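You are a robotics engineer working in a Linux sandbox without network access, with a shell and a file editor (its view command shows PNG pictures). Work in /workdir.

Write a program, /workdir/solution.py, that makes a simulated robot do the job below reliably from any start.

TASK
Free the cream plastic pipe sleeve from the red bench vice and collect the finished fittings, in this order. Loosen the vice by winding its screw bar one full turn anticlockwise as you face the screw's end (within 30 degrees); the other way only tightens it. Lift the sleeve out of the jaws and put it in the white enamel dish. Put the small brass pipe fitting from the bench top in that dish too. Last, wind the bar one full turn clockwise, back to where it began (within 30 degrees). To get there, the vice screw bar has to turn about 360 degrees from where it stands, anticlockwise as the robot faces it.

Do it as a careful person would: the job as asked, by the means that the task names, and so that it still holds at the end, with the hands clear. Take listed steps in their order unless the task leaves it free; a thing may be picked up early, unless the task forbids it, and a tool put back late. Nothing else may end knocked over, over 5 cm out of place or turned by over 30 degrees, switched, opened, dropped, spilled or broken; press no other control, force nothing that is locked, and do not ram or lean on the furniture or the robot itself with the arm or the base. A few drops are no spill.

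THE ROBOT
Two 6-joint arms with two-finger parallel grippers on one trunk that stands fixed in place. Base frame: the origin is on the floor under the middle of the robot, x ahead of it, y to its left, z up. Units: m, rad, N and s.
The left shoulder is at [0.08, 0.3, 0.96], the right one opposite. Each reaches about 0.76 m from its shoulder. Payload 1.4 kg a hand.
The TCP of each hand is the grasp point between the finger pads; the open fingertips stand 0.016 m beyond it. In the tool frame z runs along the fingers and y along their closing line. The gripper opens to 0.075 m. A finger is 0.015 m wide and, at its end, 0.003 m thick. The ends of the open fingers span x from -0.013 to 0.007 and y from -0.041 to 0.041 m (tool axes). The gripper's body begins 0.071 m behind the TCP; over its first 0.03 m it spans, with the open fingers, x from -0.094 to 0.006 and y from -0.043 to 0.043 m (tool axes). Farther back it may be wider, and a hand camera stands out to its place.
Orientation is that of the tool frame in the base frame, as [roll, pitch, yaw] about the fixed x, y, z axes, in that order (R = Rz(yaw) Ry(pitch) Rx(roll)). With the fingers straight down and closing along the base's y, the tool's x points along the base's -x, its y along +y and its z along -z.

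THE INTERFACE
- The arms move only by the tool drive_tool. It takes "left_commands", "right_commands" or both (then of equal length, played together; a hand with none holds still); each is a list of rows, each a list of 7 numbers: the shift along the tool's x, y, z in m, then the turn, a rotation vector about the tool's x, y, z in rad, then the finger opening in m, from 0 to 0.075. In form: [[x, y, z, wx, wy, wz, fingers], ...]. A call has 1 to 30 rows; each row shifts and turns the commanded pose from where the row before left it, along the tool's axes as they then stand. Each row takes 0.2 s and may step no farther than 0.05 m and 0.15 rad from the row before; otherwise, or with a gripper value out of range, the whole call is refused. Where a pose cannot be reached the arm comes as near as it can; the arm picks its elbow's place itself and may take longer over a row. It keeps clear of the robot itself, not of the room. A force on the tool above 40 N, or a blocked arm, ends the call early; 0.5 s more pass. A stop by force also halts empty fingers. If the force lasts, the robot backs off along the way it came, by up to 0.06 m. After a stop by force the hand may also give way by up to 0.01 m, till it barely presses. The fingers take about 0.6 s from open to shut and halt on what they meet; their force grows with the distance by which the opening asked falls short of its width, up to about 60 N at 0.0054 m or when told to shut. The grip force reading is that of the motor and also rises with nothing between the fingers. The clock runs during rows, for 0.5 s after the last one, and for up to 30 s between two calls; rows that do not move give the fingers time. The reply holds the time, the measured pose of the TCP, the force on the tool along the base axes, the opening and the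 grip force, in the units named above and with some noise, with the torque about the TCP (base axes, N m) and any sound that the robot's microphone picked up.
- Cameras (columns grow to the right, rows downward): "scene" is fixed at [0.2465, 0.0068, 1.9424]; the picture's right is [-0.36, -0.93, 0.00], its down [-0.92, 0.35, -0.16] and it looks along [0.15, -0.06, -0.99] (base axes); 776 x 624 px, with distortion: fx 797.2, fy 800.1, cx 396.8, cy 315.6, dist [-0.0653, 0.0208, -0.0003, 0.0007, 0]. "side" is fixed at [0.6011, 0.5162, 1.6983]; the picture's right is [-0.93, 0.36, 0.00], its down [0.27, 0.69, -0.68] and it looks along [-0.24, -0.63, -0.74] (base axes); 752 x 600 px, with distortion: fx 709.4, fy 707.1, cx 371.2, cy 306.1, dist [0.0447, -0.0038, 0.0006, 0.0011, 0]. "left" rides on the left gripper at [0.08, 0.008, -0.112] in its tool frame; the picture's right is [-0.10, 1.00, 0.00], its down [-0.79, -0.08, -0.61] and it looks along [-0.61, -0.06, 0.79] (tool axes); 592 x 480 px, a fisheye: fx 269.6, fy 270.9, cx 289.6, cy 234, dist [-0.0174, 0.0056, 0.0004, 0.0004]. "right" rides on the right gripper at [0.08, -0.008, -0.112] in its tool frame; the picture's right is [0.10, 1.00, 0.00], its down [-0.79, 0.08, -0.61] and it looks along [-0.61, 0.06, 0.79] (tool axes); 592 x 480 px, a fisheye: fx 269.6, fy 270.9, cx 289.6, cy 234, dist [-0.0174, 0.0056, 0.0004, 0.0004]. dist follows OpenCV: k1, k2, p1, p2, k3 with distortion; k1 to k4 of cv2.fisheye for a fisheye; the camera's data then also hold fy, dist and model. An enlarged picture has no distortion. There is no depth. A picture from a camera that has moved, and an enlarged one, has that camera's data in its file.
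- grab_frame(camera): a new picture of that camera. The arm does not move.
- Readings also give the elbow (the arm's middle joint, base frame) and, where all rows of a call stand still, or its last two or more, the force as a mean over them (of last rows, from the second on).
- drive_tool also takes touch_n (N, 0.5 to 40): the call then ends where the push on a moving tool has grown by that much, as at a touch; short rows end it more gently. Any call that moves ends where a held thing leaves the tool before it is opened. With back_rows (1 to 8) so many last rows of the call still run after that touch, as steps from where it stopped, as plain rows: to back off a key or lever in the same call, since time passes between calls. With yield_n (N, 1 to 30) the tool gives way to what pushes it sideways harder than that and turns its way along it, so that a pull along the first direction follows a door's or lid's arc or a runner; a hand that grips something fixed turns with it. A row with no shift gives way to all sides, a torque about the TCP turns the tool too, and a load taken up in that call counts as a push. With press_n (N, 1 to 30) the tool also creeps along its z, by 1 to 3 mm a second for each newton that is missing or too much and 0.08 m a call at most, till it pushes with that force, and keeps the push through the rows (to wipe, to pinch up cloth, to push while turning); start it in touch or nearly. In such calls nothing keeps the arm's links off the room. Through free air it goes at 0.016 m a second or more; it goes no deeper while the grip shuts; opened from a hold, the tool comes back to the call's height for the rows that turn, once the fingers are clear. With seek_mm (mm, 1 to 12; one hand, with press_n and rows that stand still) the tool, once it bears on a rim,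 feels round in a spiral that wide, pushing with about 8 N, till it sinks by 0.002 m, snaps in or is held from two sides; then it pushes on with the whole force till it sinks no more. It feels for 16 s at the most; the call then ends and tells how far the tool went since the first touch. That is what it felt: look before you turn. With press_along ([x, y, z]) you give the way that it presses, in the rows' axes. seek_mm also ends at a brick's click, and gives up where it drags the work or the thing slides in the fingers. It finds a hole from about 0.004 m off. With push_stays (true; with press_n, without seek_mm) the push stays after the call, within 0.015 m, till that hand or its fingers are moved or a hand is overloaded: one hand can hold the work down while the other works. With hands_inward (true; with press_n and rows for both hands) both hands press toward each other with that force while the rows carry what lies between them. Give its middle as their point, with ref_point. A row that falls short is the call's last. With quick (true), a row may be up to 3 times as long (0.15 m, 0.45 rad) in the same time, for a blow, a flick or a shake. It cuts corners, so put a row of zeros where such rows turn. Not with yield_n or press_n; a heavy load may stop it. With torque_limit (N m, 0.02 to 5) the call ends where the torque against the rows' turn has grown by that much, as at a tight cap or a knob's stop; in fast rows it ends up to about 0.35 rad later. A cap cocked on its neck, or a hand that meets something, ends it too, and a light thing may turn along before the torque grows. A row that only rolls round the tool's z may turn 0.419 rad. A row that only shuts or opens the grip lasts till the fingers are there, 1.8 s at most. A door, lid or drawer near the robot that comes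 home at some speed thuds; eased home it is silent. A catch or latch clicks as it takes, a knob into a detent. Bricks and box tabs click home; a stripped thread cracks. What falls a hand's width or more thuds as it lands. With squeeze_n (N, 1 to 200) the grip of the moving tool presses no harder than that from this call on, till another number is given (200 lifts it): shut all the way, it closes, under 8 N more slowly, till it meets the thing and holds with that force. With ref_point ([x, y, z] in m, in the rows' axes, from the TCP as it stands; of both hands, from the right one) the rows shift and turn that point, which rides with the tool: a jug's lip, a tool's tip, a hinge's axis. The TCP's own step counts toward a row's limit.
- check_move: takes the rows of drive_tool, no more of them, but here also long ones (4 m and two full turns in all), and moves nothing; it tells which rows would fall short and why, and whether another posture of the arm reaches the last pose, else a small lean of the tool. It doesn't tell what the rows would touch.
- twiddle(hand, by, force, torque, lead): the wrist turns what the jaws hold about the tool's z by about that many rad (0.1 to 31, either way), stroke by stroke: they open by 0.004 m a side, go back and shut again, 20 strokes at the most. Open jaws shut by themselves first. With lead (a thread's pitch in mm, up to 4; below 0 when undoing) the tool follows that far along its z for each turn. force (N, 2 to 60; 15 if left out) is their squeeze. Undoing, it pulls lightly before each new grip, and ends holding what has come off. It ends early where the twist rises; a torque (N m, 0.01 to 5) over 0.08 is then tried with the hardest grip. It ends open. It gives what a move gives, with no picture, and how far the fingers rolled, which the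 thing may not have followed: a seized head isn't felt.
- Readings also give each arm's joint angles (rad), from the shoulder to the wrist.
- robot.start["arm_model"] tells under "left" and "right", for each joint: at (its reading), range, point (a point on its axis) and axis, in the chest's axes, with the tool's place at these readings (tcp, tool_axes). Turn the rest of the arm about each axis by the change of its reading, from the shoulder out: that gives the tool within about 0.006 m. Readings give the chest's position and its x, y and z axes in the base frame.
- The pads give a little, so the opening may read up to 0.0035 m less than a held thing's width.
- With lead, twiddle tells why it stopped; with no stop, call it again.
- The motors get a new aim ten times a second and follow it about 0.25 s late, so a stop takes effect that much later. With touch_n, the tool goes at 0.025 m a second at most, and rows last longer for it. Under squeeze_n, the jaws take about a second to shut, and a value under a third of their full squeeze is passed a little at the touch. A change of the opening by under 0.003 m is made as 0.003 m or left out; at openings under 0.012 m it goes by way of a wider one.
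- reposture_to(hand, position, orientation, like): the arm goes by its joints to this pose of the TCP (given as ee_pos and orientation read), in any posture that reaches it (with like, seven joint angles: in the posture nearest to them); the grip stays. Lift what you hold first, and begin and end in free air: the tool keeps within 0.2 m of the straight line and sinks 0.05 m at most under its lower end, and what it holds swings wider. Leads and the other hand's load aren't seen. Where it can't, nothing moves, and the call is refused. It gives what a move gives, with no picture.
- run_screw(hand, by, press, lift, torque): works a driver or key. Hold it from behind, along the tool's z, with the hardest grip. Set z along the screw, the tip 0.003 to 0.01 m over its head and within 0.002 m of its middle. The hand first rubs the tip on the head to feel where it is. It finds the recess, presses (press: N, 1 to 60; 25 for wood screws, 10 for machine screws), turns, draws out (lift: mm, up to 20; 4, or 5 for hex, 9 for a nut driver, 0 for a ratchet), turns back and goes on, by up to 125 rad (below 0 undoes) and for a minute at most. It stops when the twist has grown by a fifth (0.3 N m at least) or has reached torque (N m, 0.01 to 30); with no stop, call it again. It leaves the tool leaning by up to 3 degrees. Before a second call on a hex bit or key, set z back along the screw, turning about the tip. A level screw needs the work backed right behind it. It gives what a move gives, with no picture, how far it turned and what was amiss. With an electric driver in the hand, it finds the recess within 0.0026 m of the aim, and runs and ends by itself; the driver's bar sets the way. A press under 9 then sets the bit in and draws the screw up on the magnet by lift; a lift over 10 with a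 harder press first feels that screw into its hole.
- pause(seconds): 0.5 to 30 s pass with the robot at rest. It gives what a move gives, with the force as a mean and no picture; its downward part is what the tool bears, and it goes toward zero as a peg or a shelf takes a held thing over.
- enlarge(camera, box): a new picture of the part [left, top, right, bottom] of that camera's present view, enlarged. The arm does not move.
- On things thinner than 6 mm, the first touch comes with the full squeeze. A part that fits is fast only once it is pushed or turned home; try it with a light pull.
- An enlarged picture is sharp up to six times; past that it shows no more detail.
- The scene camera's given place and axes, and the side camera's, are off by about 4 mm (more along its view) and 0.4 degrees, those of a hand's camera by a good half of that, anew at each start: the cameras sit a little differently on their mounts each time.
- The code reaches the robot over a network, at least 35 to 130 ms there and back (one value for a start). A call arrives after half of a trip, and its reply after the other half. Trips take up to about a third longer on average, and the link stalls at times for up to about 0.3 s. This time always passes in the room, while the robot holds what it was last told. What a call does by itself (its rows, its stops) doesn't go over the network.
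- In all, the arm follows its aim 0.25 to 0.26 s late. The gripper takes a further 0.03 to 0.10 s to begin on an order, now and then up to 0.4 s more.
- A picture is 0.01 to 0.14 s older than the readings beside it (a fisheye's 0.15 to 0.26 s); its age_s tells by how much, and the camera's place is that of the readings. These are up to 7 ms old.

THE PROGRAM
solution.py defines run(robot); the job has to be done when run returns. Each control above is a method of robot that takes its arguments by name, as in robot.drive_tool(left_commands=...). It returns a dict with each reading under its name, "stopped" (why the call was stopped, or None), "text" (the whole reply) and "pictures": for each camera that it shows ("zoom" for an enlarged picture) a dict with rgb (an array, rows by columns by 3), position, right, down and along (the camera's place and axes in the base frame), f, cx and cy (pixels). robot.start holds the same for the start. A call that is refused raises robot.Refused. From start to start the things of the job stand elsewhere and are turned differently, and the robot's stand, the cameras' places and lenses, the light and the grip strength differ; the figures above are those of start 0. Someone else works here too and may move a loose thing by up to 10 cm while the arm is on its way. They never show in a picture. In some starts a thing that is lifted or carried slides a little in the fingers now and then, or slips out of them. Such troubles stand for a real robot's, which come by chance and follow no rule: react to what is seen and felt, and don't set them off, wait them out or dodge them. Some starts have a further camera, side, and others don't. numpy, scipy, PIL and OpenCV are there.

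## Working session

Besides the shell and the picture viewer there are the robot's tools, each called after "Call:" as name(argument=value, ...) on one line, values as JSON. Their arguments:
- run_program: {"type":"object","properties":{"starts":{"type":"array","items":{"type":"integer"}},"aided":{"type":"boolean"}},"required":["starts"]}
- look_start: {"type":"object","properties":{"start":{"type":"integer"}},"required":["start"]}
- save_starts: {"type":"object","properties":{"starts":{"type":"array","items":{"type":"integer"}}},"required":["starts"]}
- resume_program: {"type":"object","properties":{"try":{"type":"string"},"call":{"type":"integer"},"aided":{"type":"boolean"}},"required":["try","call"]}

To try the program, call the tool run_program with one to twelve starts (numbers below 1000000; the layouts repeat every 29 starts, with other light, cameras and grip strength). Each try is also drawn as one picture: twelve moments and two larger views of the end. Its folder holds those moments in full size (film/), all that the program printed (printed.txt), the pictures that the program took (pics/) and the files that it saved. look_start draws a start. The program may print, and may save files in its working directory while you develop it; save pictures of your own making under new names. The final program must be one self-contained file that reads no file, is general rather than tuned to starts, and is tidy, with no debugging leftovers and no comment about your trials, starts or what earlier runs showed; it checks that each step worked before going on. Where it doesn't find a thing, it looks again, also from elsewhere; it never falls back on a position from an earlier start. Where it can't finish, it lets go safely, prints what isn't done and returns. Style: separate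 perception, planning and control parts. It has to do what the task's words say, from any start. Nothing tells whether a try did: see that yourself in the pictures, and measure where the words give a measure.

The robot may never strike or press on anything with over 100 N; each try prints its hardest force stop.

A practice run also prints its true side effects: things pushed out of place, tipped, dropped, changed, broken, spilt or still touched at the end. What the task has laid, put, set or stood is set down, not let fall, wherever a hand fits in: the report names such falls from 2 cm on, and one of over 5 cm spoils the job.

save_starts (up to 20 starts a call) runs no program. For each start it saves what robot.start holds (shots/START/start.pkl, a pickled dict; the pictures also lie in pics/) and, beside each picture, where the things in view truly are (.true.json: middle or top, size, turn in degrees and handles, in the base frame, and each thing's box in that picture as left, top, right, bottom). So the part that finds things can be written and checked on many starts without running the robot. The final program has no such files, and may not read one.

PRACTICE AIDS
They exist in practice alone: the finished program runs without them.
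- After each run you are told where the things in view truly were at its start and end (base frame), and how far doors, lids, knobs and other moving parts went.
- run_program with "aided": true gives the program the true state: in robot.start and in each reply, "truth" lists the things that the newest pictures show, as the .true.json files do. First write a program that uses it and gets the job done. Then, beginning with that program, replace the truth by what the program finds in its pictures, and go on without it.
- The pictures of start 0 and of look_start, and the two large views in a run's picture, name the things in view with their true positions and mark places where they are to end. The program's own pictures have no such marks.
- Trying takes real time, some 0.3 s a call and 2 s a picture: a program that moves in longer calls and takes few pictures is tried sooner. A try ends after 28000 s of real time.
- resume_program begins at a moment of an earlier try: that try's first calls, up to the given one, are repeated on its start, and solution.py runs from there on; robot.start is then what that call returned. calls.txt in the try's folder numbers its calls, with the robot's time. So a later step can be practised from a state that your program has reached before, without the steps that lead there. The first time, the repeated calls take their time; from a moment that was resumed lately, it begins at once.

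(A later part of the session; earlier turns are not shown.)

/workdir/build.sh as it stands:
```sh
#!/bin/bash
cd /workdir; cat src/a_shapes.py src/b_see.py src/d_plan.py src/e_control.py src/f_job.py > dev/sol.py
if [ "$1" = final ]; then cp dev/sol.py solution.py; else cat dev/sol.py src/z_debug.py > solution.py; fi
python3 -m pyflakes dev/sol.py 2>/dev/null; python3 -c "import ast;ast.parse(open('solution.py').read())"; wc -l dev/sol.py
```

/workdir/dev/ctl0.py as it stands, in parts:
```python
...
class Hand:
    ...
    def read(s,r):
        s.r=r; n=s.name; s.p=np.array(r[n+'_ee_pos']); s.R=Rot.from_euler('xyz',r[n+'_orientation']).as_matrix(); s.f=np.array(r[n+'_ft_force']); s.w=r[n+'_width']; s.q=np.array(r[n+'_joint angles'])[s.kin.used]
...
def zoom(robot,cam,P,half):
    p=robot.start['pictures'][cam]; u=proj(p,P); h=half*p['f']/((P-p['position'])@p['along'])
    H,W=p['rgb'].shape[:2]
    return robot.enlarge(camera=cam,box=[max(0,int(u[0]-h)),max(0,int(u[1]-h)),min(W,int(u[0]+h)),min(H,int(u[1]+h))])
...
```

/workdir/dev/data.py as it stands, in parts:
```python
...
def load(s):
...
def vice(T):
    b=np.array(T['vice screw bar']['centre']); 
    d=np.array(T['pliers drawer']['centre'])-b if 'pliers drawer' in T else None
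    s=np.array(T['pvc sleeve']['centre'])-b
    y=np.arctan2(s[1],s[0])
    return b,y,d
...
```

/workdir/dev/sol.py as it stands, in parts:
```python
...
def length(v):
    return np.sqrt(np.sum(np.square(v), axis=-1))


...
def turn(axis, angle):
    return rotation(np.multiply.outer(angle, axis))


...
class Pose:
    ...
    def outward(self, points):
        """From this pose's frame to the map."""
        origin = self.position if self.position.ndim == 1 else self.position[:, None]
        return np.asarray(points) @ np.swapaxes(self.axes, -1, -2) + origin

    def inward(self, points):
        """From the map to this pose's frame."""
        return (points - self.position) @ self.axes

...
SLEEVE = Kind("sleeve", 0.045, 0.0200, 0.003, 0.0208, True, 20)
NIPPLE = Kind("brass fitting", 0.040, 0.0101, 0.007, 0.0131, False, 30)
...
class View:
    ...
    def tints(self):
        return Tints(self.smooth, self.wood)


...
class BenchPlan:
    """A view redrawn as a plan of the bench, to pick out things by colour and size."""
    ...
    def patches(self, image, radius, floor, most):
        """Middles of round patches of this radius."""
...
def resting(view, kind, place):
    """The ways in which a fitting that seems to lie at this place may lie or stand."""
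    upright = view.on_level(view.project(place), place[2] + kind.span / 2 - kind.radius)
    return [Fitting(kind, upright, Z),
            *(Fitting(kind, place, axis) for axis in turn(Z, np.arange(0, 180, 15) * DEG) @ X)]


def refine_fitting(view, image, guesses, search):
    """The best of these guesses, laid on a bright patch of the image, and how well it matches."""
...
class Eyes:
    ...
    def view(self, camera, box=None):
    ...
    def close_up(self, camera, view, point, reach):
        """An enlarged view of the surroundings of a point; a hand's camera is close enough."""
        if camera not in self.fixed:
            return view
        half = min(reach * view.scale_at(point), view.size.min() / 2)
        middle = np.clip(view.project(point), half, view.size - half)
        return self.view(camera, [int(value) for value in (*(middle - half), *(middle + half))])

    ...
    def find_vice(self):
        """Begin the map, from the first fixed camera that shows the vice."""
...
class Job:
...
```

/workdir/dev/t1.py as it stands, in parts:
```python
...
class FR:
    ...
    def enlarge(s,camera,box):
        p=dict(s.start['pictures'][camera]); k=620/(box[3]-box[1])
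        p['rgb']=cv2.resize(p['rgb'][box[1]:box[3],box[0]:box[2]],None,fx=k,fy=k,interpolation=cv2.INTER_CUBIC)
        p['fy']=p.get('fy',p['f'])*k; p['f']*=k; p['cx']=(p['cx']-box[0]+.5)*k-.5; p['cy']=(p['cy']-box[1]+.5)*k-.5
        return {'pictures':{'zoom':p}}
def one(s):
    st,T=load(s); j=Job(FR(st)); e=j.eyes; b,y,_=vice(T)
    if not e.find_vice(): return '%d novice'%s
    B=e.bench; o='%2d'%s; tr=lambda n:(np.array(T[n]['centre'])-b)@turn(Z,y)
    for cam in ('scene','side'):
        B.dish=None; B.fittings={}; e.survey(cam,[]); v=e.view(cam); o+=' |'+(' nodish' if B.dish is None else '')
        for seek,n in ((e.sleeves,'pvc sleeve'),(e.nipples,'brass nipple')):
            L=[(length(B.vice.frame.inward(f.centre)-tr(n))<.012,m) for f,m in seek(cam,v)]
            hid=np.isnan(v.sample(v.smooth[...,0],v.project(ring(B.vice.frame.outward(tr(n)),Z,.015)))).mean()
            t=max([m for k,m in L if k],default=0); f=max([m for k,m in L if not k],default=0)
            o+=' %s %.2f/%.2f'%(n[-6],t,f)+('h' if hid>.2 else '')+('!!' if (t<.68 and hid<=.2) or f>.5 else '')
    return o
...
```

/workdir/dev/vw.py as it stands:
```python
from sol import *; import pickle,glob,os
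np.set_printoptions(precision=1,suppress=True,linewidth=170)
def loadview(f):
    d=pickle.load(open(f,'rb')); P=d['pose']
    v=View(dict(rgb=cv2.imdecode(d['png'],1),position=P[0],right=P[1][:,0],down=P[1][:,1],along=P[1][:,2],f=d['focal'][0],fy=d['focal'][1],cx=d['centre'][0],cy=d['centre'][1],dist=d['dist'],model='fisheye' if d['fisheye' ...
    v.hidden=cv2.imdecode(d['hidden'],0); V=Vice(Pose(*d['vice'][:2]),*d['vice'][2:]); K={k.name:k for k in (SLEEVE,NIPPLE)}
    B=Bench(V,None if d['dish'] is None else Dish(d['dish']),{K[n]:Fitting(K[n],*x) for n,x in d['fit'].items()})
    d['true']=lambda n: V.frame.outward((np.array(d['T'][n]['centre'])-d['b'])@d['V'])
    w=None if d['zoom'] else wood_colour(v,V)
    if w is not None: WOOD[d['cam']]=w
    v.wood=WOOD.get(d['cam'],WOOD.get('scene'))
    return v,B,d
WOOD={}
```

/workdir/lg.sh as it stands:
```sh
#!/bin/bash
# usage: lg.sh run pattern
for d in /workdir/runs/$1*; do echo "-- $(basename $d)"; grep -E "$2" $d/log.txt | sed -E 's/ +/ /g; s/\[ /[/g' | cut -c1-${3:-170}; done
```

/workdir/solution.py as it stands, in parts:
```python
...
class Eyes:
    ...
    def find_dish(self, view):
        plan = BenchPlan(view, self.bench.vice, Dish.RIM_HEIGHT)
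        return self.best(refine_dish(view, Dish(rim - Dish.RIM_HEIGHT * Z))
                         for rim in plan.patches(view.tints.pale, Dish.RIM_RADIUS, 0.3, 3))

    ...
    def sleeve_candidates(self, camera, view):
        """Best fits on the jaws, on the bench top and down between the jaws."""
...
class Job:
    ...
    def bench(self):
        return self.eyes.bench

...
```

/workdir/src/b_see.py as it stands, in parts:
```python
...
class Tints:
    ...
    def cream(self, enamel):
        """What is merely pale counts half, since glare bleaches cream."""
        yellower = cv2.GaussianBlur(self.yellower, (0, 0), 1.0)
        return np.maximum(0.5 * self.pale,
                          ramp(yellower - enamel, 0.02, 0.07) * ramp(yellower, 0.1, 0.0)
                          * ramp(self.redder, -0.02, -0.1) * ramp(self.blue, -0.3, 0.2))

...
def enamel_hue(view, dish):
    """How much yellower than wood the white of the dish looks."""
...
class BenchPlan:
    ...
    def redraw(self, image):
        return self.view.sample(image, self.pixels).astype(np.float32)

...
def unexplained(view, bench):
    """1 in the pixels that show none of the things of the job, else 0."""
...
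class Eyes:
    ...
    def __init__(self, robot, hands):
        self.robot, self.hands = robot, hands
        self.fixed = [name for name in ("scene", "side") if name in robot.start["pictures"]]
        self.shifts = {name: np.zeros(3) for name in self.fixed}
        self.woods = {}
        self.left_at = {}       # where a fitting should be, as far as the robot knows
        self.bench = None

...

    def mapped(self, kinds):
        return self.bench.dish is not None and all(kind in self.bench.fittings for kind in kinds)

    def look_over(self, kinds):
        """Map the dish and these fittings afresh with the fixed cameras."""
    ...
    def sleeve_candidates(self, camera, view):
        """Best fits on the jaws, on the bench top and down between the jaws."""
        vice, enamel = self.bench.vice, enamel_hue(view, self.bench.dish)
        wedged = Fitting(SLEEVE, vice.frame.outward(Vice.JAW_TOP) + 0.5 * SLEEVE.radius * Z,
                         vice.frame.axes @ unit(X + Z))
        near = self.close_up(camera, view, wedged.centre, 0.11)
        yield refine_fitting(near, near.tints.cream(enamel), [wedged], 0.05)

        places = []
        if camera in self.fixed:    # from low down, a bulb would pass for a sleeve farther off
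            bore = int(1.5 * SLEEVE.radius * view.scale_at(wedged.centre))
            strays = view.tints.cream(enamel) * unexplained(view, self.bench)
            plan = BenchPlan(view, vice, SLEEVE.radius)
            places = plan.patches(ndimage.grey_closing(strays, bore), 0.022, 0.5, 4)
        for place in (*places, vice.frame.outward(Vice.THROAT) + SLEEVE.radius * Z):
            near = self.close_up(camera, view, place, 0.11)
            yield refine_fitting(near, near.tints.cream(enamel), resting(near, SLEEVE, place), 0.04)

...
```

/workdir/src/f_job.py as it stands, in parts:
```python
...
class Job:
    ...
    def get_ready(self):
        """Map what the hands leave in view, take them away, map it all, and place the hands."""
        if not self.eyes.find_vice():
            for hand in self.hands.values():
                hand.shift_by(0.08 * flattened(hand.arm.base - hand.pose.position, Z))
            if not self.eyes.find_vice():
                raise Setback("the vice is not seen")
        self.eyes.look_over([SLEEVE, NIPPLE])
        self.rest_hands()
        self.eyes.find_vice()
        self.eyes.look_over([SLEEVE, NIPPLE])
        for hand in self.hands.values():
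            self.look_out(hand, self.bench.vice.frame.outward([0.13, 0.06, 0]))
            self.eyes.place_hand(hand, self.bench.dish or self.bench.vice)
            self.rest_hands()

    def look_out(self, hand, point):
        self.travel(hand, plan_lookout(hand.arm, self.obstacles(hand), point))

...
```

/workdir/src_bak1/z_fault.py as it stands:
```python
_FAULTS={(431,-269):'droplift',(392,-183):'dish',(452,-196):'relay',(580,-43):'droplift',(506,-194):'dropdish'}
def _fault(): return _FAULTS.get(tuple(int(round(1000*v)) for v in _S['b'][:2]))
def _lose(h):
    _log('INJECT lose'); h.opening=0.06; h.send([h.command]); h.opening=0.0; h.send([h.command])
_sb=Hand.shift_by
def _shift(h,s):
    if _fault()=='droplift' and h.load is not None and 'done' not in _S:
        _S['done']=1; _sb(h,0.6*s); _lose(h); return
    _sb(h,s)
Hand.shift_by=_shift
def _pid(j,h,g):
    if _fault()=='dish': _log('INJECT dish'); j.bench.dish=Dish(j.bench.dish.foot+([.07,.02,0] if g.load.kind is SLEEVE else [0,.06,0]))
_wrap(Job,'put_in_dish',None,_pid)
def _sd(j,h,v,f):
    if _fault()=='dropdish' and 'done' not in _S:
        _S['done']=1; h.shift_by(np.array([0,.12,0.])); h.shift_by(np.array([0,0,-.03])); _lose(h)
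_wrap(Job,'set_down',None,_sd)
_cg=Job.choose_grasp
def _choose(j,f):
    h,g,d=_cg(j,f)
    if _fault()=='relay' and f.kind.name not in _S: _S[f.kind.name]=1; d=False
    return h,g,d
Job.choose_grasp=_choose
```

```bash
cd /workdir/dev && python3 - <<'E'
from t1 import *
ims=[]
for s in (2002,2003,2004,2011,2018,2033,2038,2039,2046,2048,2053,2057):
    st,T=load(s); st['pictures'].pop('side',None); j=Job(FR(st)); e=j.eyes; b,y,_=vice(T); e.find_vice(); B=e.bench
    p=B.vice.frame.outward((np.array(T['brass nipple']['centre'])-b)@turn(Z,y)); v=e.view('scene')
    pl=BenchPlan(v,B.vice,NIPPLE.radius).patches(v.tints.brass,.016,.2,5)
    n=e.close_up('scene',v,p,.11); f,m=refine_fitting(n,n.tints.brass,resting(n,NIPPLE,p),.012)
    print(s,[int(1000*length(q-p)) for q in pl],round(m,2))
    ims.append(cv2.resize(n.rgb[160:460,160:460,::-1],(200,200)))
cv2.imwrite('/workdir/v/nn.png',np.vstack([np.hstack(ims[:6]),np.hstack(ims[6:])]))
E
```

```text
2002 [5, 18, 663, 660, 659] 0.48
2003 [4, 633, 630, 629, 629] 0.49
2004 [1, 708, 706, 705, 705] 0.39
2011 [1, 634, 629, 624, 621] 0.46
2018 [2, 725, 719, 715, 711] 0.39
2033 [5, 708, 706, 705, 705] 0.34
2038 [1, 612, 601, 591, 581] 0.35
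2039 [0, 765, 762, 760, 759] 0.44
2046 [7, 646, 642, 639, 637] 0.72
2048 [3, 719, 716, 713, 712] 0.45
2053 [5, 750, 745, 741, 737] 0.48
2057 [5, 624, 620, 618, 617] 0.45
```

View /workdir/v/nn.png

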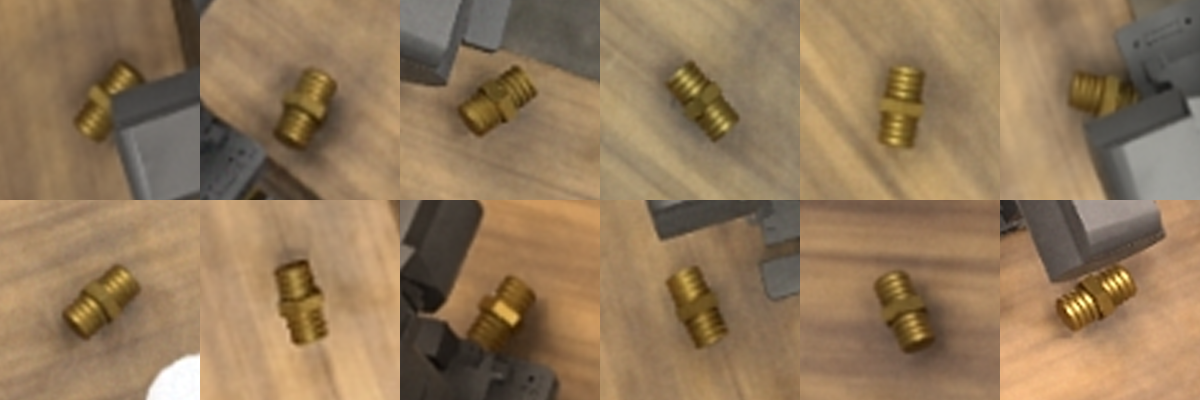

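```bash
cd /workdir && ./build.sh final >/dev/null && cat >> solution.py <<'E'

def run(robot):
    job = Job(robot)
    job.eyes.find_vice()
    v = job.eyes.view('scene')
    out=[]
    for p in BenchPlan(v, job.bench.vice, NIPPLE.radius).patches(v.tints.brass, .016, .2, 3):
        n = job.eyes.close_up('scene', v, p, .11)
        out.append(round(float(refine_fitting(n, n.tints.brass, resting(n, NIPPLE, p), .012)[1]),2))
    job.bench.dish=job.eyes.find_dish(v)
    print('MATCH', out, [round(float(m),2) for _,m in job.eyes.sleeve_candidates('scene',v)])
E
```

```text
(no output)
```

Call:
run_program(starts=[2018,2038,2039,2011], aided=true)

```text
start 2018: the program ran to its end; ended at 6 s after 10 calls; force stops 0; side effects: none; picture: runs/028_start2018/film.png
truly, at the start (base frame, m): vice screw bar middle [0.431, -0.269, 0.952], turned to 2160.0 degrees (shut 0.0, open 200.0); pvc sleeve middle [0.523, -0.264, 1.042], turned 3.0 degrees; enamel dish middle [0.646, -0.106, 0.924], turned -128.0 degrees; brass nipple middle [0.618, 0.259, 0.92], turned -137.0 degrees; pipe coupling middle [0.578, 0.415, 0.924], turned 3.0 degrees; vice jaw middle [0.506, -0.265, 0.976], slid to 0.036 (shut 0.0, open 0.08); pipe coupling middle [0.578, 0.473, 0.924], turned 3.0 degrees; pipe coupling middle [0.58, 0.529, 0.924], turned 3.0 degrees; water pump pliers middle [0.7, 0.298, 0.752], turned 3.0 degrees; pliers middle [0.694, 0.39, 0.752], turned 3.0 degrees; pliers drawer middle [0.707, 0.298, 0.758], slid to 0.0 (shut 0.0, open 0.3); pipe welder switch middle [0.683, 0.527, 0.957], turned to -0.0 degrees (shut 0.0, open 44.0); cross screwdriver middle [0.535, 0.689, 0.921], turned 83.0 degrees; light bulb middle [0.8, 0.124, 0.959],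 turned 3.0 degrees
truly, at the end (base frame, m): vice screw bar middle [0.431, -0.269, 0.952], turned to 2160.0 degrees (shut 0.0, open 200.0); pvc sleeve middle [0.523, -0.264, 1.042], turned 3.0 degrees; enamel dish middle [0.646, -0.106, 0.924], turned -128.0 degrees; brass nipple middle [0.618, 0.259, 0.92], turned -137.0 degrees; pipe coupling middle [0.578, 0.415, 0.924], turned 3.0 degrees; vice jaw middle [0.506, -0.265, 0.976], slid to 0.036 (shut 0.0, open 0.08); pipe coupling middle [0.578, 0.473, 0.924], turned 3.0 degrees; pipe coupling middle [0.58, 0.529, 0.924], turned 3.0 degrees; water pump pliers middle [0.7, 0.298, 0.752], turned 3.0 degrees; pliers middle [0.694, 0.39, 0.752], turned 3.0 degrees; pliers drawer middle [0.707, 0.298, 0.758], slid to 0.0 (shut 0.0, open 0.3); pipe welder switch middle [0.683, 0.527, 0.957], turned to -0.0 degrees (shut 0.0, open 44.0); cross screwdriver middle [0.535, 0.689, 0.921], turned 83.0 degrees; light bulb middle [0.8, 0.124, 0.959], turned 3.0 degrees
truly, parts that move: vice screw bar turns from 0 (shut) to 200 (open) degrees: 2160 at the start, 2160 to 2160 on the way, 2160 at the end; vice jaw slides from 0 (shut) to 80 (open) mm: 36 at the start, 36 to 36 on the way, 36 at the end; pliers drawer slides from 0 (shut) to 300 (open) mm: 0 at the start, 0 to 0 on the way, 0 at the end; pipe welder switch turns from 0 (shut) to 44 (open) degrees: -0 at the start, -0 to -0 on the way, -0 at the end
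MATCH [0.82, 0.0, 0.0] [0.89, 0.38, 0.21, 0.3]

start 2038: the program ran to its end; ended at 7 s after 11 calls; force stops 0; side effects: none; picture: runs/028_start2038/film.png
truly, at the start (base frame, m): vice screw bar middle [0.415, 0.116, 0.95], turned to 2160.0 degrees (shut 0.0, open 200.0); pvc sleeve middle [0.484, 0.176, 1.04], turned 41.0 degrees; enamel dish middle [0.609, 0.408, 0.922], turned -71.0 degrees; brass nipple middle [0.429, 0.602, 0.917], turned 153.0 degrees; light bulb middle [0.477, 0.661, 0.957], turned 41.0 degrees; pipe coupling middle [0.114, 0.747, 0.922], turned 41.0 degrees; blown light bulb middle [0.57, 0.622, 0.957], turned 41.0 degrees; vice jaw middle [0.471, 0.165, 0.974], slid to 0.036 (shut 0.0, open 0.08); pipe coupling middle [0.078, 0.794, 0.922], turned 41.0 degrees; pliers drawer middle [0.287, 0.734, 0.756], slid to 0.0 (shut 0.0, open 0.3); light bulb middle [0.545, 0.72, 0.957], turned 41.0 degrees; pipe coupling middle [0.046, 0.839, 0.922], turned 41.0 degrees
truly, at the end (base frame, m): vice screw bar middle [0.415, 0.116, 0.95], turned to 2160.0 degrees (shut 0.0, open 200.0); pvc sleeve middle [0.484, 0.176, 1.04], turned 41.0 degrees; enamel dish middle [0.609, 0.408, 0.922], turned -71.0 degrees; brass nipple middle [0.429, 0.602, 0.917], turned 153.0 degrees; light bulb middle [0.477, 0.661, 0.957], turned 41.0 degrees; pipe coupling middle [0.114, 0.747, 0.922], turned 41.0 degrees; blown light bulb middle [0.57, 0.622, 0.957], turned 41.0 degrees; vice jaw middle [0.471, 0.165, 0.974], slid to 0.036 (shut 0.0, open 0.08); pipe coupling middle [0.078, 0.794, 0.922], turned 41.0 degrees; pliers drawer middle [0.287, 0.734, 0.756], slid to 0.0 (shut 0.0, open 0.3); light bulb middle [0.545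, 0.72, 0.957], turned 41.0 degrees; pipe coupling middle [0.046, 0.839, 0.922], turned 41.0 degrees
truly, parts that move: vice screw bar turns from 0 (shut) to 200 (open) degrees: 2160 at the start, 2160 to 2160 on the way, 2160 at the end; vice jaw slides from 0 (shut) to 80 (open) mm: 36 at the start, 36 to 36 on the way, 36 at the end; pliers drawer slides from 0 (shut) to 300 (open) mm: 0 at the start, 0 to 0 on the way, 0 at the end
MATCH [0.74, 0.0, 0.0] [0.62, 0.74, 0.2, 0.5, 0.37]

start 2039: the program ran to its end; ended at 7 s after 12 calls; force stops 0; side effects: none; picture: runs/028_start2039/film.png
truly, at the start (base frame, m): vice screw bar middle [0.392, -0.154, 0.951], turned to 2160.0 degrees (shut 0.0, open 200.0); pvc sleeve middle [0.484, -0.149, 1.041], turned 3.0 degrees; enamel dish middle [0.618, 0.098, 0.923], turned -24.0 degrees; brass nipple middle [0.513, 0.423, 0.918], turned -91.0 degrees; vice jaw middle [0.467, -0.15, 0.975], slid to 0.036 (shut 0.0, open 0.08); pipe coupling middle [0.541, 0.529, 0.923], turned 3.0 degrees; light bulb middle [0.66, 0.34, 0.958], turned 3.0 degrees; compressor switch middle [0.612, -0.467, 0.716], turned to -0.0 degrees (shut 0.0, open 44.0); pliers drawer middle [0.669, 0.413, 0.757], slid to 0.0 (shut 0.0, open 0.3); blown light bulb middle [0.71, 0.253, 0.958], turned 3.0 degrees; pipe coupling middle [0.541, 0.588, 0.923], turned 3.0 degrees; compressor relief valve middle [0.615, -0.527, 0.707], slid to -0.0 (shut 0.0, open 0.003); light bulb middle [0.75, 0.345, 0.958], turned 3.0 degrees; pipe coupling middle [0.542, 0.643, 0.923], turned 3.0 degrees; pipe welder switch middle [0.646, 0.642, 0.956], turned to -0.0 degrees (shut 0.0, open 44.0)
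truly, at the end (base frame, m): vice screw bar middle [0.392, -0.154, 0.951], turned to 2160.0 degrees (shut 0.0, open 200.0); pvc sleeve middle [0.484, -0.149, 1.041], turned 3.0 degrees; enamel dish middle [0.618, 0.098, 0.923], turned -24.0 degrees; brass nipple middle [0.513, 0.423, 0.918], turned -91.0 degrees; vice jaw middle [0.467, -0.15, 0.975], slid to 0.036 (shut 0.0, open 0.08); pipe coupling middle [0.541, 0.529, 0.923], turned 3.0 degrees; light bulb middle [0.66, 0.34, 0.958], turned 3.0 degrees; compressor switch middle [0.612, -0.467, 0.716], turned to -0.0 degrees (shut 0.0, open 44.0); pliers drawer middle [0.669, 0.413, 0.757], slid to 0.0 (shut 0.0, open 0.3); blown light bulb middle [0.71, 0.253, 0.958], turned 3.0 degrees; pipe coupling middle [0.541, 0.588, 0.923], turned 3.0 degrees; compressor relief valve middle [0.615, -0.527, 0.707], slid to -0.0 (shut 0.0, open 0.003); light bulb middle [0.75, 0.345, 0.958], turned 3.0 degrees; pipe coupling middle [0.542, 0.643, 0.923], turned 3.0 degrees; pipe welder switch middle [0.646, 0.642, 0.956], turned to -0.0 degrees (shut 0.0, open 44.0)
truly, parts that move: vice screw bar turns from 0 (shut) to 200 (open) degrees: 2160 at the start, 2160 to 2160 on the way, 2160 at the end; vice jaw slides from 0 (shut) to 80 (open) mm: 36 at the start, 36 to 36 on the way, 36 at the end; compressor switch turns from 0 (shut) to 44 (open) degrees: -0 at the start, -0 to -0 on the way, -0 at the end; pliers drawer slides from 0 (shut) to 300 (open) mm: 0 at the start, 0 to 0 on the way, 0 at the end; compressor relief valve slides from 0 (shut) to 3 (open) mm: -0 at the start, -0 to -0 on the way, -0 at the end; pipe welder switch turns from 0 (shut) to 44 (open) degrees: -0 at the start, -0 to -0 on the way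, -0 at the end
MATCH [0.83, 0.0, 0.0] [0.98, 0.47, 0.24, 0.24, 0.25, 0.49]

start 2011: the program ran to its end; ended at 5 s after 9 calls; force stops 0; side effects: none; picture: runs/028_start2011/film.png
truly, at the start (base frame, m): vice screw bar middle [0.382, -0.236, 0.948], turned to 2160.0 degrees (shut 0.0, open 200.0); pvc sleeve middle [0.473, -0.246, 1.038], turned -6.0 degrees; enamel dish middle [0.627, -0.095, 0.92], turned -27.0 degrees; brass nipple middle [0.629, 0.167, 0.915], turned 72.0 degrees; vice jaw middle [0.456, -0.244, 0.972], slid to 0.036 (shut 0.0, open 0.08); pipe coupling middle [0.64, 0.414, 0.92], turned -6.0 degrees; compressor switch middle [0.547, -0.58, 0.713], turned to -0.0 degrees (shut 0.0, open 44.0); pipe coupling middle [0.649, 0.472, 0.92], turned -6.0 degrees; compressor relief valve middle [0.541, -0.64, 0.704], slid to -0.0 (shut 0.0, open 0.003); pipe coupling middle [0.66, 0.526, 0.92], turned -6.0 degrees; water pump pliers middle [0.74, 0.279, 0.748], turned -6.0 degrees; pliers middle [0.75, 0.371, 0.748], turned -6.0 degrees; pliers drawer middle [0.748, 0.278, 0.754], slid to 0.0 (shut 0.0, open 0.3); pipe welder switch middle [0.762, 0.508, 0.953], turned to -0.0 degrees (shut 0.0, open 44.0)
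truly, at the end (base frame, m): vice screw bar middle [0.382, -0.236, 0.948], turned to 2160.0 degrees (shut 0.0, open 200.0); pvc sleeve middle [0.473, -0.246, 1.038], turned -6.0 degrees; enamel dish middle [0.627, -0.095, 0.92], turned -27.0 degrees; brass nipple middle [0.629, 0.167, 0.915], turned 72.0 degrees; vice jaw middle [0.456, -0.244, 0.972], slid to 0.036 (shut 0.0, open 0.08); pipe coupling middle [0.64, 0.414, 0.92], turned -6.0 degrees; compressor switch middle [0.547, -0.58, 0.713], turned to -0.0 degrees (shut 0.0, open 44.0); pipe coupling middle [0.649, 0.472, 0.92], turned -6.0 degrees; compressor relief valve middle [0.541, -0.64, 0.704], slid to -0.0 (shut 0.0, open 0.003); pipe coupling middle [0.66, 0.526, 0.92], turned -6.0 degrees; water pump pliers middle [0.74, 0.279, 0.748], turned -6.0 degrees; pliers middle [0.75, 0.371, 0.748], turned -6.0 degrees; pliers drawer middle [0.748, 0.278, 0.754], slid to 0.0 (shut 0.0, open 0.3); pipe welder switch middle [0.762, 0.508, 0.953], turned to -0.0 degrees (shut 0.0, open 44.0)
truly, parts that move: vice screw bar turns from 0 (shut) to 200 (open) degrees: 2160 at the start, 2160 to 2160 on the way, 2160 at the end; vice jaw slides from 0 (shut) to 80 (open) mm: 36 at the start, 36 to 36 on the way, 36 at the end; compressor switch turns from 0 (shut) to 44 (open) degrees: -0 at the start, -0 to -0 on the way, -0 at the end; compressor relief valve slides from 0 (shut) to 3 (open) mm: -0 at the start, -0 to -0 on the way, -0 at the end; pliers drawer slides from 0 (shut) to 300 (open) mm: 0 at the start, 0 to 0 on the way, 0 at the end; pipe welder switch turns from 0 (shut) to 44 (open) degrees: -0 at the start, -0 to -0 on the way, -0 at the end
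MATCH [0.82, 0.0, 0.0] [0.97, 0.38, 0.35]
```

```bash
cd /workdir && ./build.sh >/dev/null; ls runs/028_start2038/pics/*.png | xargs -n1 basename | tr '\n' ' '; python3 - <<'E'
import cv2,glob,numpy as np
f=sorted(glob.glob('/workdir/runs/028_start2038/pics/*zoom.png'))[-5:]
cv2.imwrite('/workdir/v/sc.png',np.hstack([cv2.resize(cv2.imread(x),(280,280)) for x in f[:4]]))
E
cat dev/t9.py; cd dev; python3 t9.py 013 014 019 020 024 | tail -20
```

```text
000_left.png 000_right.png 000_scene.png 000_side.png 001_scene.png 002_zoom.png 003_scene.png 004_zoom.png 005_zoom.png 006_zoom.png 007_zoom.png 008_zoom.png 009_zoom.png 010_zoom.png 011_zoom.png from vw import *
import sys, sol
_bo=ndimage.binary_opening; A=[0]
def bo(*a,**k):
    r=_bo(*a,**k); A[0]=r.sum(); return r
ndimage.binary_opening=bo
def one(r):
    out=[]; WOOD.clear(); empty={SLEEVE:0,NIPPLE:0}; res={}
    for f in sorted(glob.glob(r+'/view*.pkl')):
        d=pickle.load(open(f,'rb'))
        if d['cam']!='scene': continue
        v,B,d=loadview(f)
        if not d['zoom']:
            full=v; e=Eyes.__new__(Eyes); e.bench=B; B.dish=e.find_dish(v)
        if B.dish is None: continue
        place=B.dish.foot+(Dish.FLOOR_HEIGHT+SLEEVE.radius)*Z
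        if d['zoom'] and length(v.project(place)-v.size/2)>100: continue
        for k,n,im in ((SLEEVE,'pvc sleeve',v.tints.cream(enamel_hue(full,B.dish))),(NIPPLE,'brass nipple',v.tints.brass)):
            if n not in d['T']: continue
            s=d['true'](n); isin=B.dish.off_centre(s)<.06
            if isin and not d['zoom']: continue
            fit=find_in_dish(v,im,B.dish,k); a=A[0]/v.scale_at(B.dish.foot)**2/(k.span*k.body_radius)
            if isin: res[k]='%s %.2f(%s)'%(k.name[0],a,fit and '%d,%d'%(1000*length((fit.centre-s)[:2]),1000*B.dish.off_centre(fit.centre)))
            else: empty[k]=max(empty[k],a)
    return os.path.basename(r)+' '+' '.join(res.values())+' empty %.2f %.2f'%tuple(empty.values())
from multiprocessing import Pool
for o in Pool(2).imap(one,sorted(x for p in sys.argv[1:] for x in glob.glob('../runs/'+p+'*'))): print(o)
014_start61 s 1.72(2,9) b 1.47(4,22) empty 0.00 0.00
014_start80 s 1.30(2,5) b 1.74(3,30) empty 0.00 0.00
014_start82 s 2.24(4,10) b 1.56(3,31) empty 0.00 0.00
014_start90 s 2.41(2,19) b 1.49(2,20) empty 0.00 0.00
014_start94 s 2.17(1,23) b 1.79(1,11) empty 0.00 0.00
019_start47 s 0.86(2,24) b 1.78(2,21) empty 0.00 0.00
019_start56 s 1.41(2,22) b 1.68(4,14) empty 0.00 0.00
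019_start82 s 1.75(4,18) b 1.72(2,32) empty 0.00 0.00
020_start10 s 2.28(4,16) b 1.53(2,25) empty 0.00 0.00
020_start11 s 1.29(1,19) b 1.58(1,26) empty 0.00 0.00
020_start12 s 1.46(3,17) b 1.61(2,32) empty 0.00 0.00
020_start13 s 2.34(3,17) b 1.69(2,33) empty 0.00 0.00
020_start14 s 1.50(5,14) b 1.79(3,31) empty 0.00 0.00
020_start16 s 0.97(2,18) b 1.65(4,23) empty 0.00 0.00
020_start5 s 1.99(3,16) b 1.52(3,23) empty 0.00 0.00
020_start6 s 1.36(2,20) b 0.67(3,20) empty 0.00 0.00
020_start7 s 1.99(4,18) b 1.75(2,17) empty 0.00 0.00
020_start9 s 2.33(4,15) b 1.64(2,25) empty 0.00 0.00
024_start1000 s 1.81(3,23) b 1.45(3,26) empty 0.00 0.00
024_start32 s 2.22(5,15) b 1.74(3,23) empty 0.00 0.00
```

View /workdir/v/sc.png

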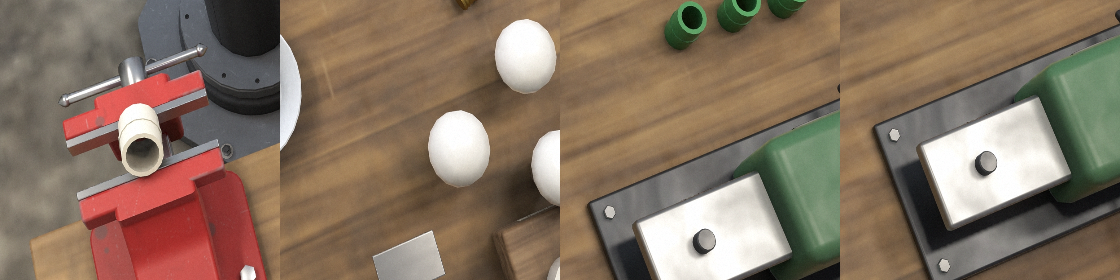

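```bash
cd /workdir && python3 - <<'E'
p='src/b_see.py'; s=open(p).read()
s=s.replace('''        self.woods = {}
''','''        self.woods, self.backdrops = {}, {}
''')
s=s.replace('''    def mapped(self, kinds):''','''    def stray_cream(self, view):
        return view.tints.cream(enamel_hue(view, self.bench.dish)) * unexplained(view, self.bench)

    def note_backdrops(self):
        """What is pale on the bench while the sleeve is in the jaws cannot be the sleeve later."""
        for camera in self.fixed:
            self.backdrops[camera] = ndimage.grey_dilation(self.stray_cream(self.view(camera)), 3)

    def mapped(self, kinds):''')
s=s.replace('''        if camera in self.fixed:    # from low down, a bulb would pass for a sleeve farther off
''','''        if camera in self.backdrops:
''')
s=s.replace('''            strays = view.tints.cream(enamel) * unexplained(view, self.bench)
''','''            strays = self.stray_cream(view) * (self.backdrops[camera] < 0.4)
''')
open(p,'w').write(s)
p='src/f_job.py'; s=open(p).read()
s=s.replace('''        self.eyes.look_over([SLEEVE, NIPPLE])
        for hand in self.hands.values():
            self.look_out(hand, self.bench.vice.frame.outward([0.13''','''        self.eyes.look_over([SLEEVE, NIPPLE])
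        self.eyes.note_backdrops()
        for hand in self.hands.values():
            self.look_out(hand, self.bench.vice.frame.outward([0.13''')
open(p,'w').write(s)
E
./build.sh; cat src/z_fault.py; cd dev; python3 - <<'E'
from t1 import *
ims=[]; fr=[]
for s in range(2000,2060):
    st,T=load(s); j=Job(FR(st)); e=j.eyes; e.find_vice(); B=e.bench; B.dish=e.find_dish(e.view('scene')); e.note_backdrops()
    for c in e.fixed:
        v=e.view(c); P=BenchPlan(v,B.vice,.02); m=P.redraw((e.backdrops[c]>=.4).astype(np.float32)); near=B.vice.frame.inward(P.points); sel=(near[...,0]>.1)&(near[...,0]<.4)&(near[...,1]>-.14)&(near[...,1]<.3)
        im=v.rgb[:,:,::-1].copy(); im[e.backdrops[c]>=.4]=(255,0,255)
        fr.append((round(float(np.nanmean(m[sel])),3),s,c,cv2.resize(im,(400,320))))
fr.sort(key=lambda x:-x[0]); print([f[:3] for f in fr[:10]])
cv2.imwrite('/workdir/v/bd.png',np.vstack([np.hstack([f[3] for f in fr[i:i+3]]) for i in (0,3)]))
E
```

```text
1820 dev/sol.py
_FAULTS={(431,-269):'droplift',(392,-183):'dropdish',(452,-196):'relay',(580,-43):'droplift',(506,-194):'dropdish'}
def _fault(): return _FAULTS.get(tuple(int(round(1000*v)) for v in _S['b'][:2]))
def _lose(h):
    _log('INJECT lose'); h.open_to(0.074); h.send([h.command]*3); raise Setback('injected loss')
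_sb=Hand.shift_by
def _shift(h,s):
    if _fault()=='droplift' and h.load is not None and 'done' not in _S:
        _S['done']=1; _sb(h,0.6*s); _lose(h); return
    _sb(h,s)
Hand.shift_by=_shift
def _pid(j,h,g):
    if _fault()=='dish': _log('INJECT dish'); j.bench.dish=Dish(j.bench.dish.foot+([.07,.02,0] if g.load.kind is SLEEVE else [0,.06,0]))
_wrap(Job,'put_in_dish',None,_pid)
def _sd(j,h,v,f):
    if _fault()=='dropdish' and 'done' not in _S:
        _S['done']=1; h.shift_by(np.array([-.02,.11,0.])); h.shift_by(np.array([0,0,-.05])); _lose(h)
_wrap(Job,'set_down',None,_sd)
[(0.099, 2017, 'side'), (0.097, 2019, 'side'), (0.076, 2048, 'side'), (0.059, 2011, 'side'), (0.057, 2053, 'side'), (0.053, 2004, 'side'), (0.053, 2030, 'side'), (0.05, 2001, 'side'), (0.047, 2059, 'side'), (0.046, 2019, 'scene')]
```

View /workdir/v/bd.png

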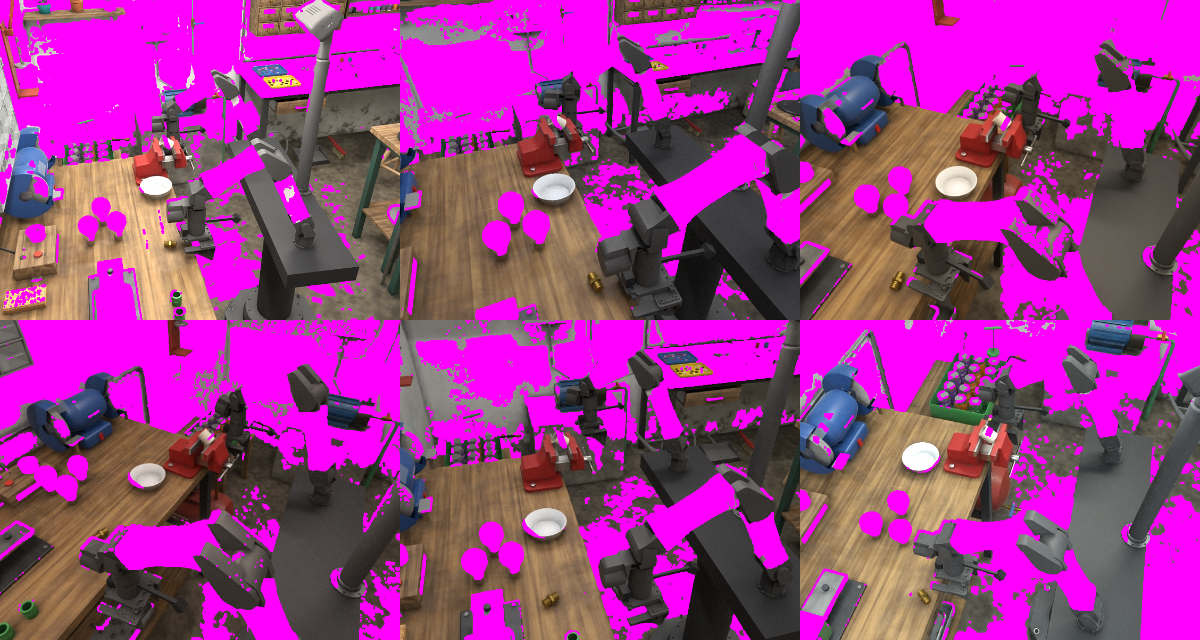

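```bash
cd /workdir && cat src/z_fault.py >> solution.py
```

```text
(no output)
```

Call:
run_program(starts=[2028], aided=true)

```text
start 2028: the program ran to its end; ended at 293 s after 147 calls; force stops 0; side effects: none; picture: runs/029_start2028/film.png
truly, at the start (base frame, m): vice screw bar middle [0.506, -0.194, 0.949], turned to 2160.0 degrees (shut 0.0, open 200.0); pvc sleeve middle [0.598, -0.191, 1.039], turned 2.0 degrees; enamel dish middle [0.679, -0.023, 0.921], turned -19.0 degrees; brass nipple middle [0.637, 0.238, 0.916], turned -79.0 degrees; vice jaw middle [0.581, -0.192, 0.973], slid to 0.036 (shut 0.0, open 0.08); pipe coupling middle [0.675, 0.485, 0.921], turned 2.0 degrees; pipe coupling middle [0.677, 0.543, 0.921], turned 2.0 degrees; water pump pliers middle [0.793, 0.364, 0.749], turned 2.0 degrees; pipe coupling middle [0.68, 0.599, 0.921], turned 2.0 degrees; compressor switch middle [0.716, -0.513, 0.714], turned to -0.0 degrees (shut 0.0, open 44.0); pliers drawer middle [0.8, 0.365, 0.755], slid to 0.0 (shut 0.0, open 0.3); pliers middle [0.79, 0.457, 0.748], turned 2.0 degrees
truly, at the end (base frame, m): vice screw bar middle [0.506, -0.194, 0.949], turned to 2157.6 degrees (shut 0.0, open 200.0); pvc sleeve middle [0.703, -0.04, 0.929], turned 0.0 degrees; enamel dish middle [0.683, -0.03, 0.921], turned -19.0 degrees; brass nipple middle [0.676, -0.023, 0.92], turned -105.0 degrees; vice jaw middle [0.581, -0.192, 0.973], slid to 0.036 (shut 0.0, open 0.08)
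truly, parts that move: vice screw bar turns from 0 (shut) to 200 (open) degrees: 2160 at the start, 2157.6 to 2520.6 on the way, 2157.6 at the end; vice jaw slides from 0 (shut) to 80 (open) mm: 36 at the start, 36 to 42 on the way, 36 at the end; compressor switch turns from 0 (shut) to 44 (open) degrees: -0 at the start, -0 to -0 on the way, -0 at the end; pliers drawer slides from 0 (shut) to 300 (open) mm: 0 at the start, 0 to 0 on the way, 0 at the end; bench grinder switch turns from -7 (shut) to 7 (open) degrees: -7 at the start, -7 to -7 on the way, -7 at the end; bench grinder wheels turns from 0 (shut) to 180 (open) degrees: 0 at the start, 0 to 0 on the way, 0 at the end; pipe welder switch turns from 0 (shut) to 44 (open) degrees: -0 at the start, -0 to -0 on the way, -0 at the end
Collecting the sleeve: injected loss.
```

```bash
cd /workdir && d=$(ls runs | grep start2028 | tail -1); ./lg.sh $d 'INJECT|SETBACK|SURVEY|END' 150; ./build.sh final; awk 'length>100{print FILENAME": "FNR}' solution.py; (cd /tmp && python3 /workdir/solution.py && echo loads)
```

```text
-- 029_start2028
 0.0 #5 SURVEY scene dish [176.1 166. -28. ] [178.5 165.3 -28. ] | sleeve [89.4 -0.8 87.9] [0.7 0. 0.7] [92. -0. 90.] 53 | brass fitting [141. 426.7 -
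 11.5 #12 SURVEY scene dish [176.1 166. -28. ] [178.5 165.3 -28. ] | sleeve [89.4 -0.8 87.9] [0.7 0. 0.7] [92. -0. 90.] 53 | brass fitting [141.1 426.
 89.7 #49 SURVEY scene dish [176.1 166. -28. ] [178.5 165.3 -28. ] | sleeve [86.3 -0.2 87.9] [0.7 -0. 0.7] [89.1 0.1 87. ] 47 | brass fitting [141.1 4
123.6 #62 INJECT lose
126.8 #64 SETBACK injected loss
136.5 #72 SURVEY scene dish [179.7 159.4 -28. ] [182.3 158.1 -28. ] | sleeve [102.7 235.3 -23.5] [0. 0. 1.] [105.7 235.7 -24. ] 0 | brass fitting [141
183.8 #96 SURVEY scene dish [179.7 159.4 -28. ] [182.3 158.1 -28. ] | sleeve [190.2 152.3 -18.5] [0. 0. 1.] [194.1 152.8 -20. ] 0 | brass fitting [141
183.8 #99 SURVEY scene dish [179.7 159.4 -28. ] [182.3 158.1 -28. ] | sleeve [190.1 152.2 -18.5] [0. 0. 1.] [194.1 152.8 -20. ] 0 | brass fitting [141
230.7 #121 SURVEY scene dish [179.6 159.5 -28. ] [182.3 158.1 -28. ] | sleeve [195.6 149.2 -18.5] [0. 0. 1.] [201.9 147.5 -20. ] 0 | brass fitting [17
292.5 #147 END cpu 41
1820 dev/sol.py
loads
```

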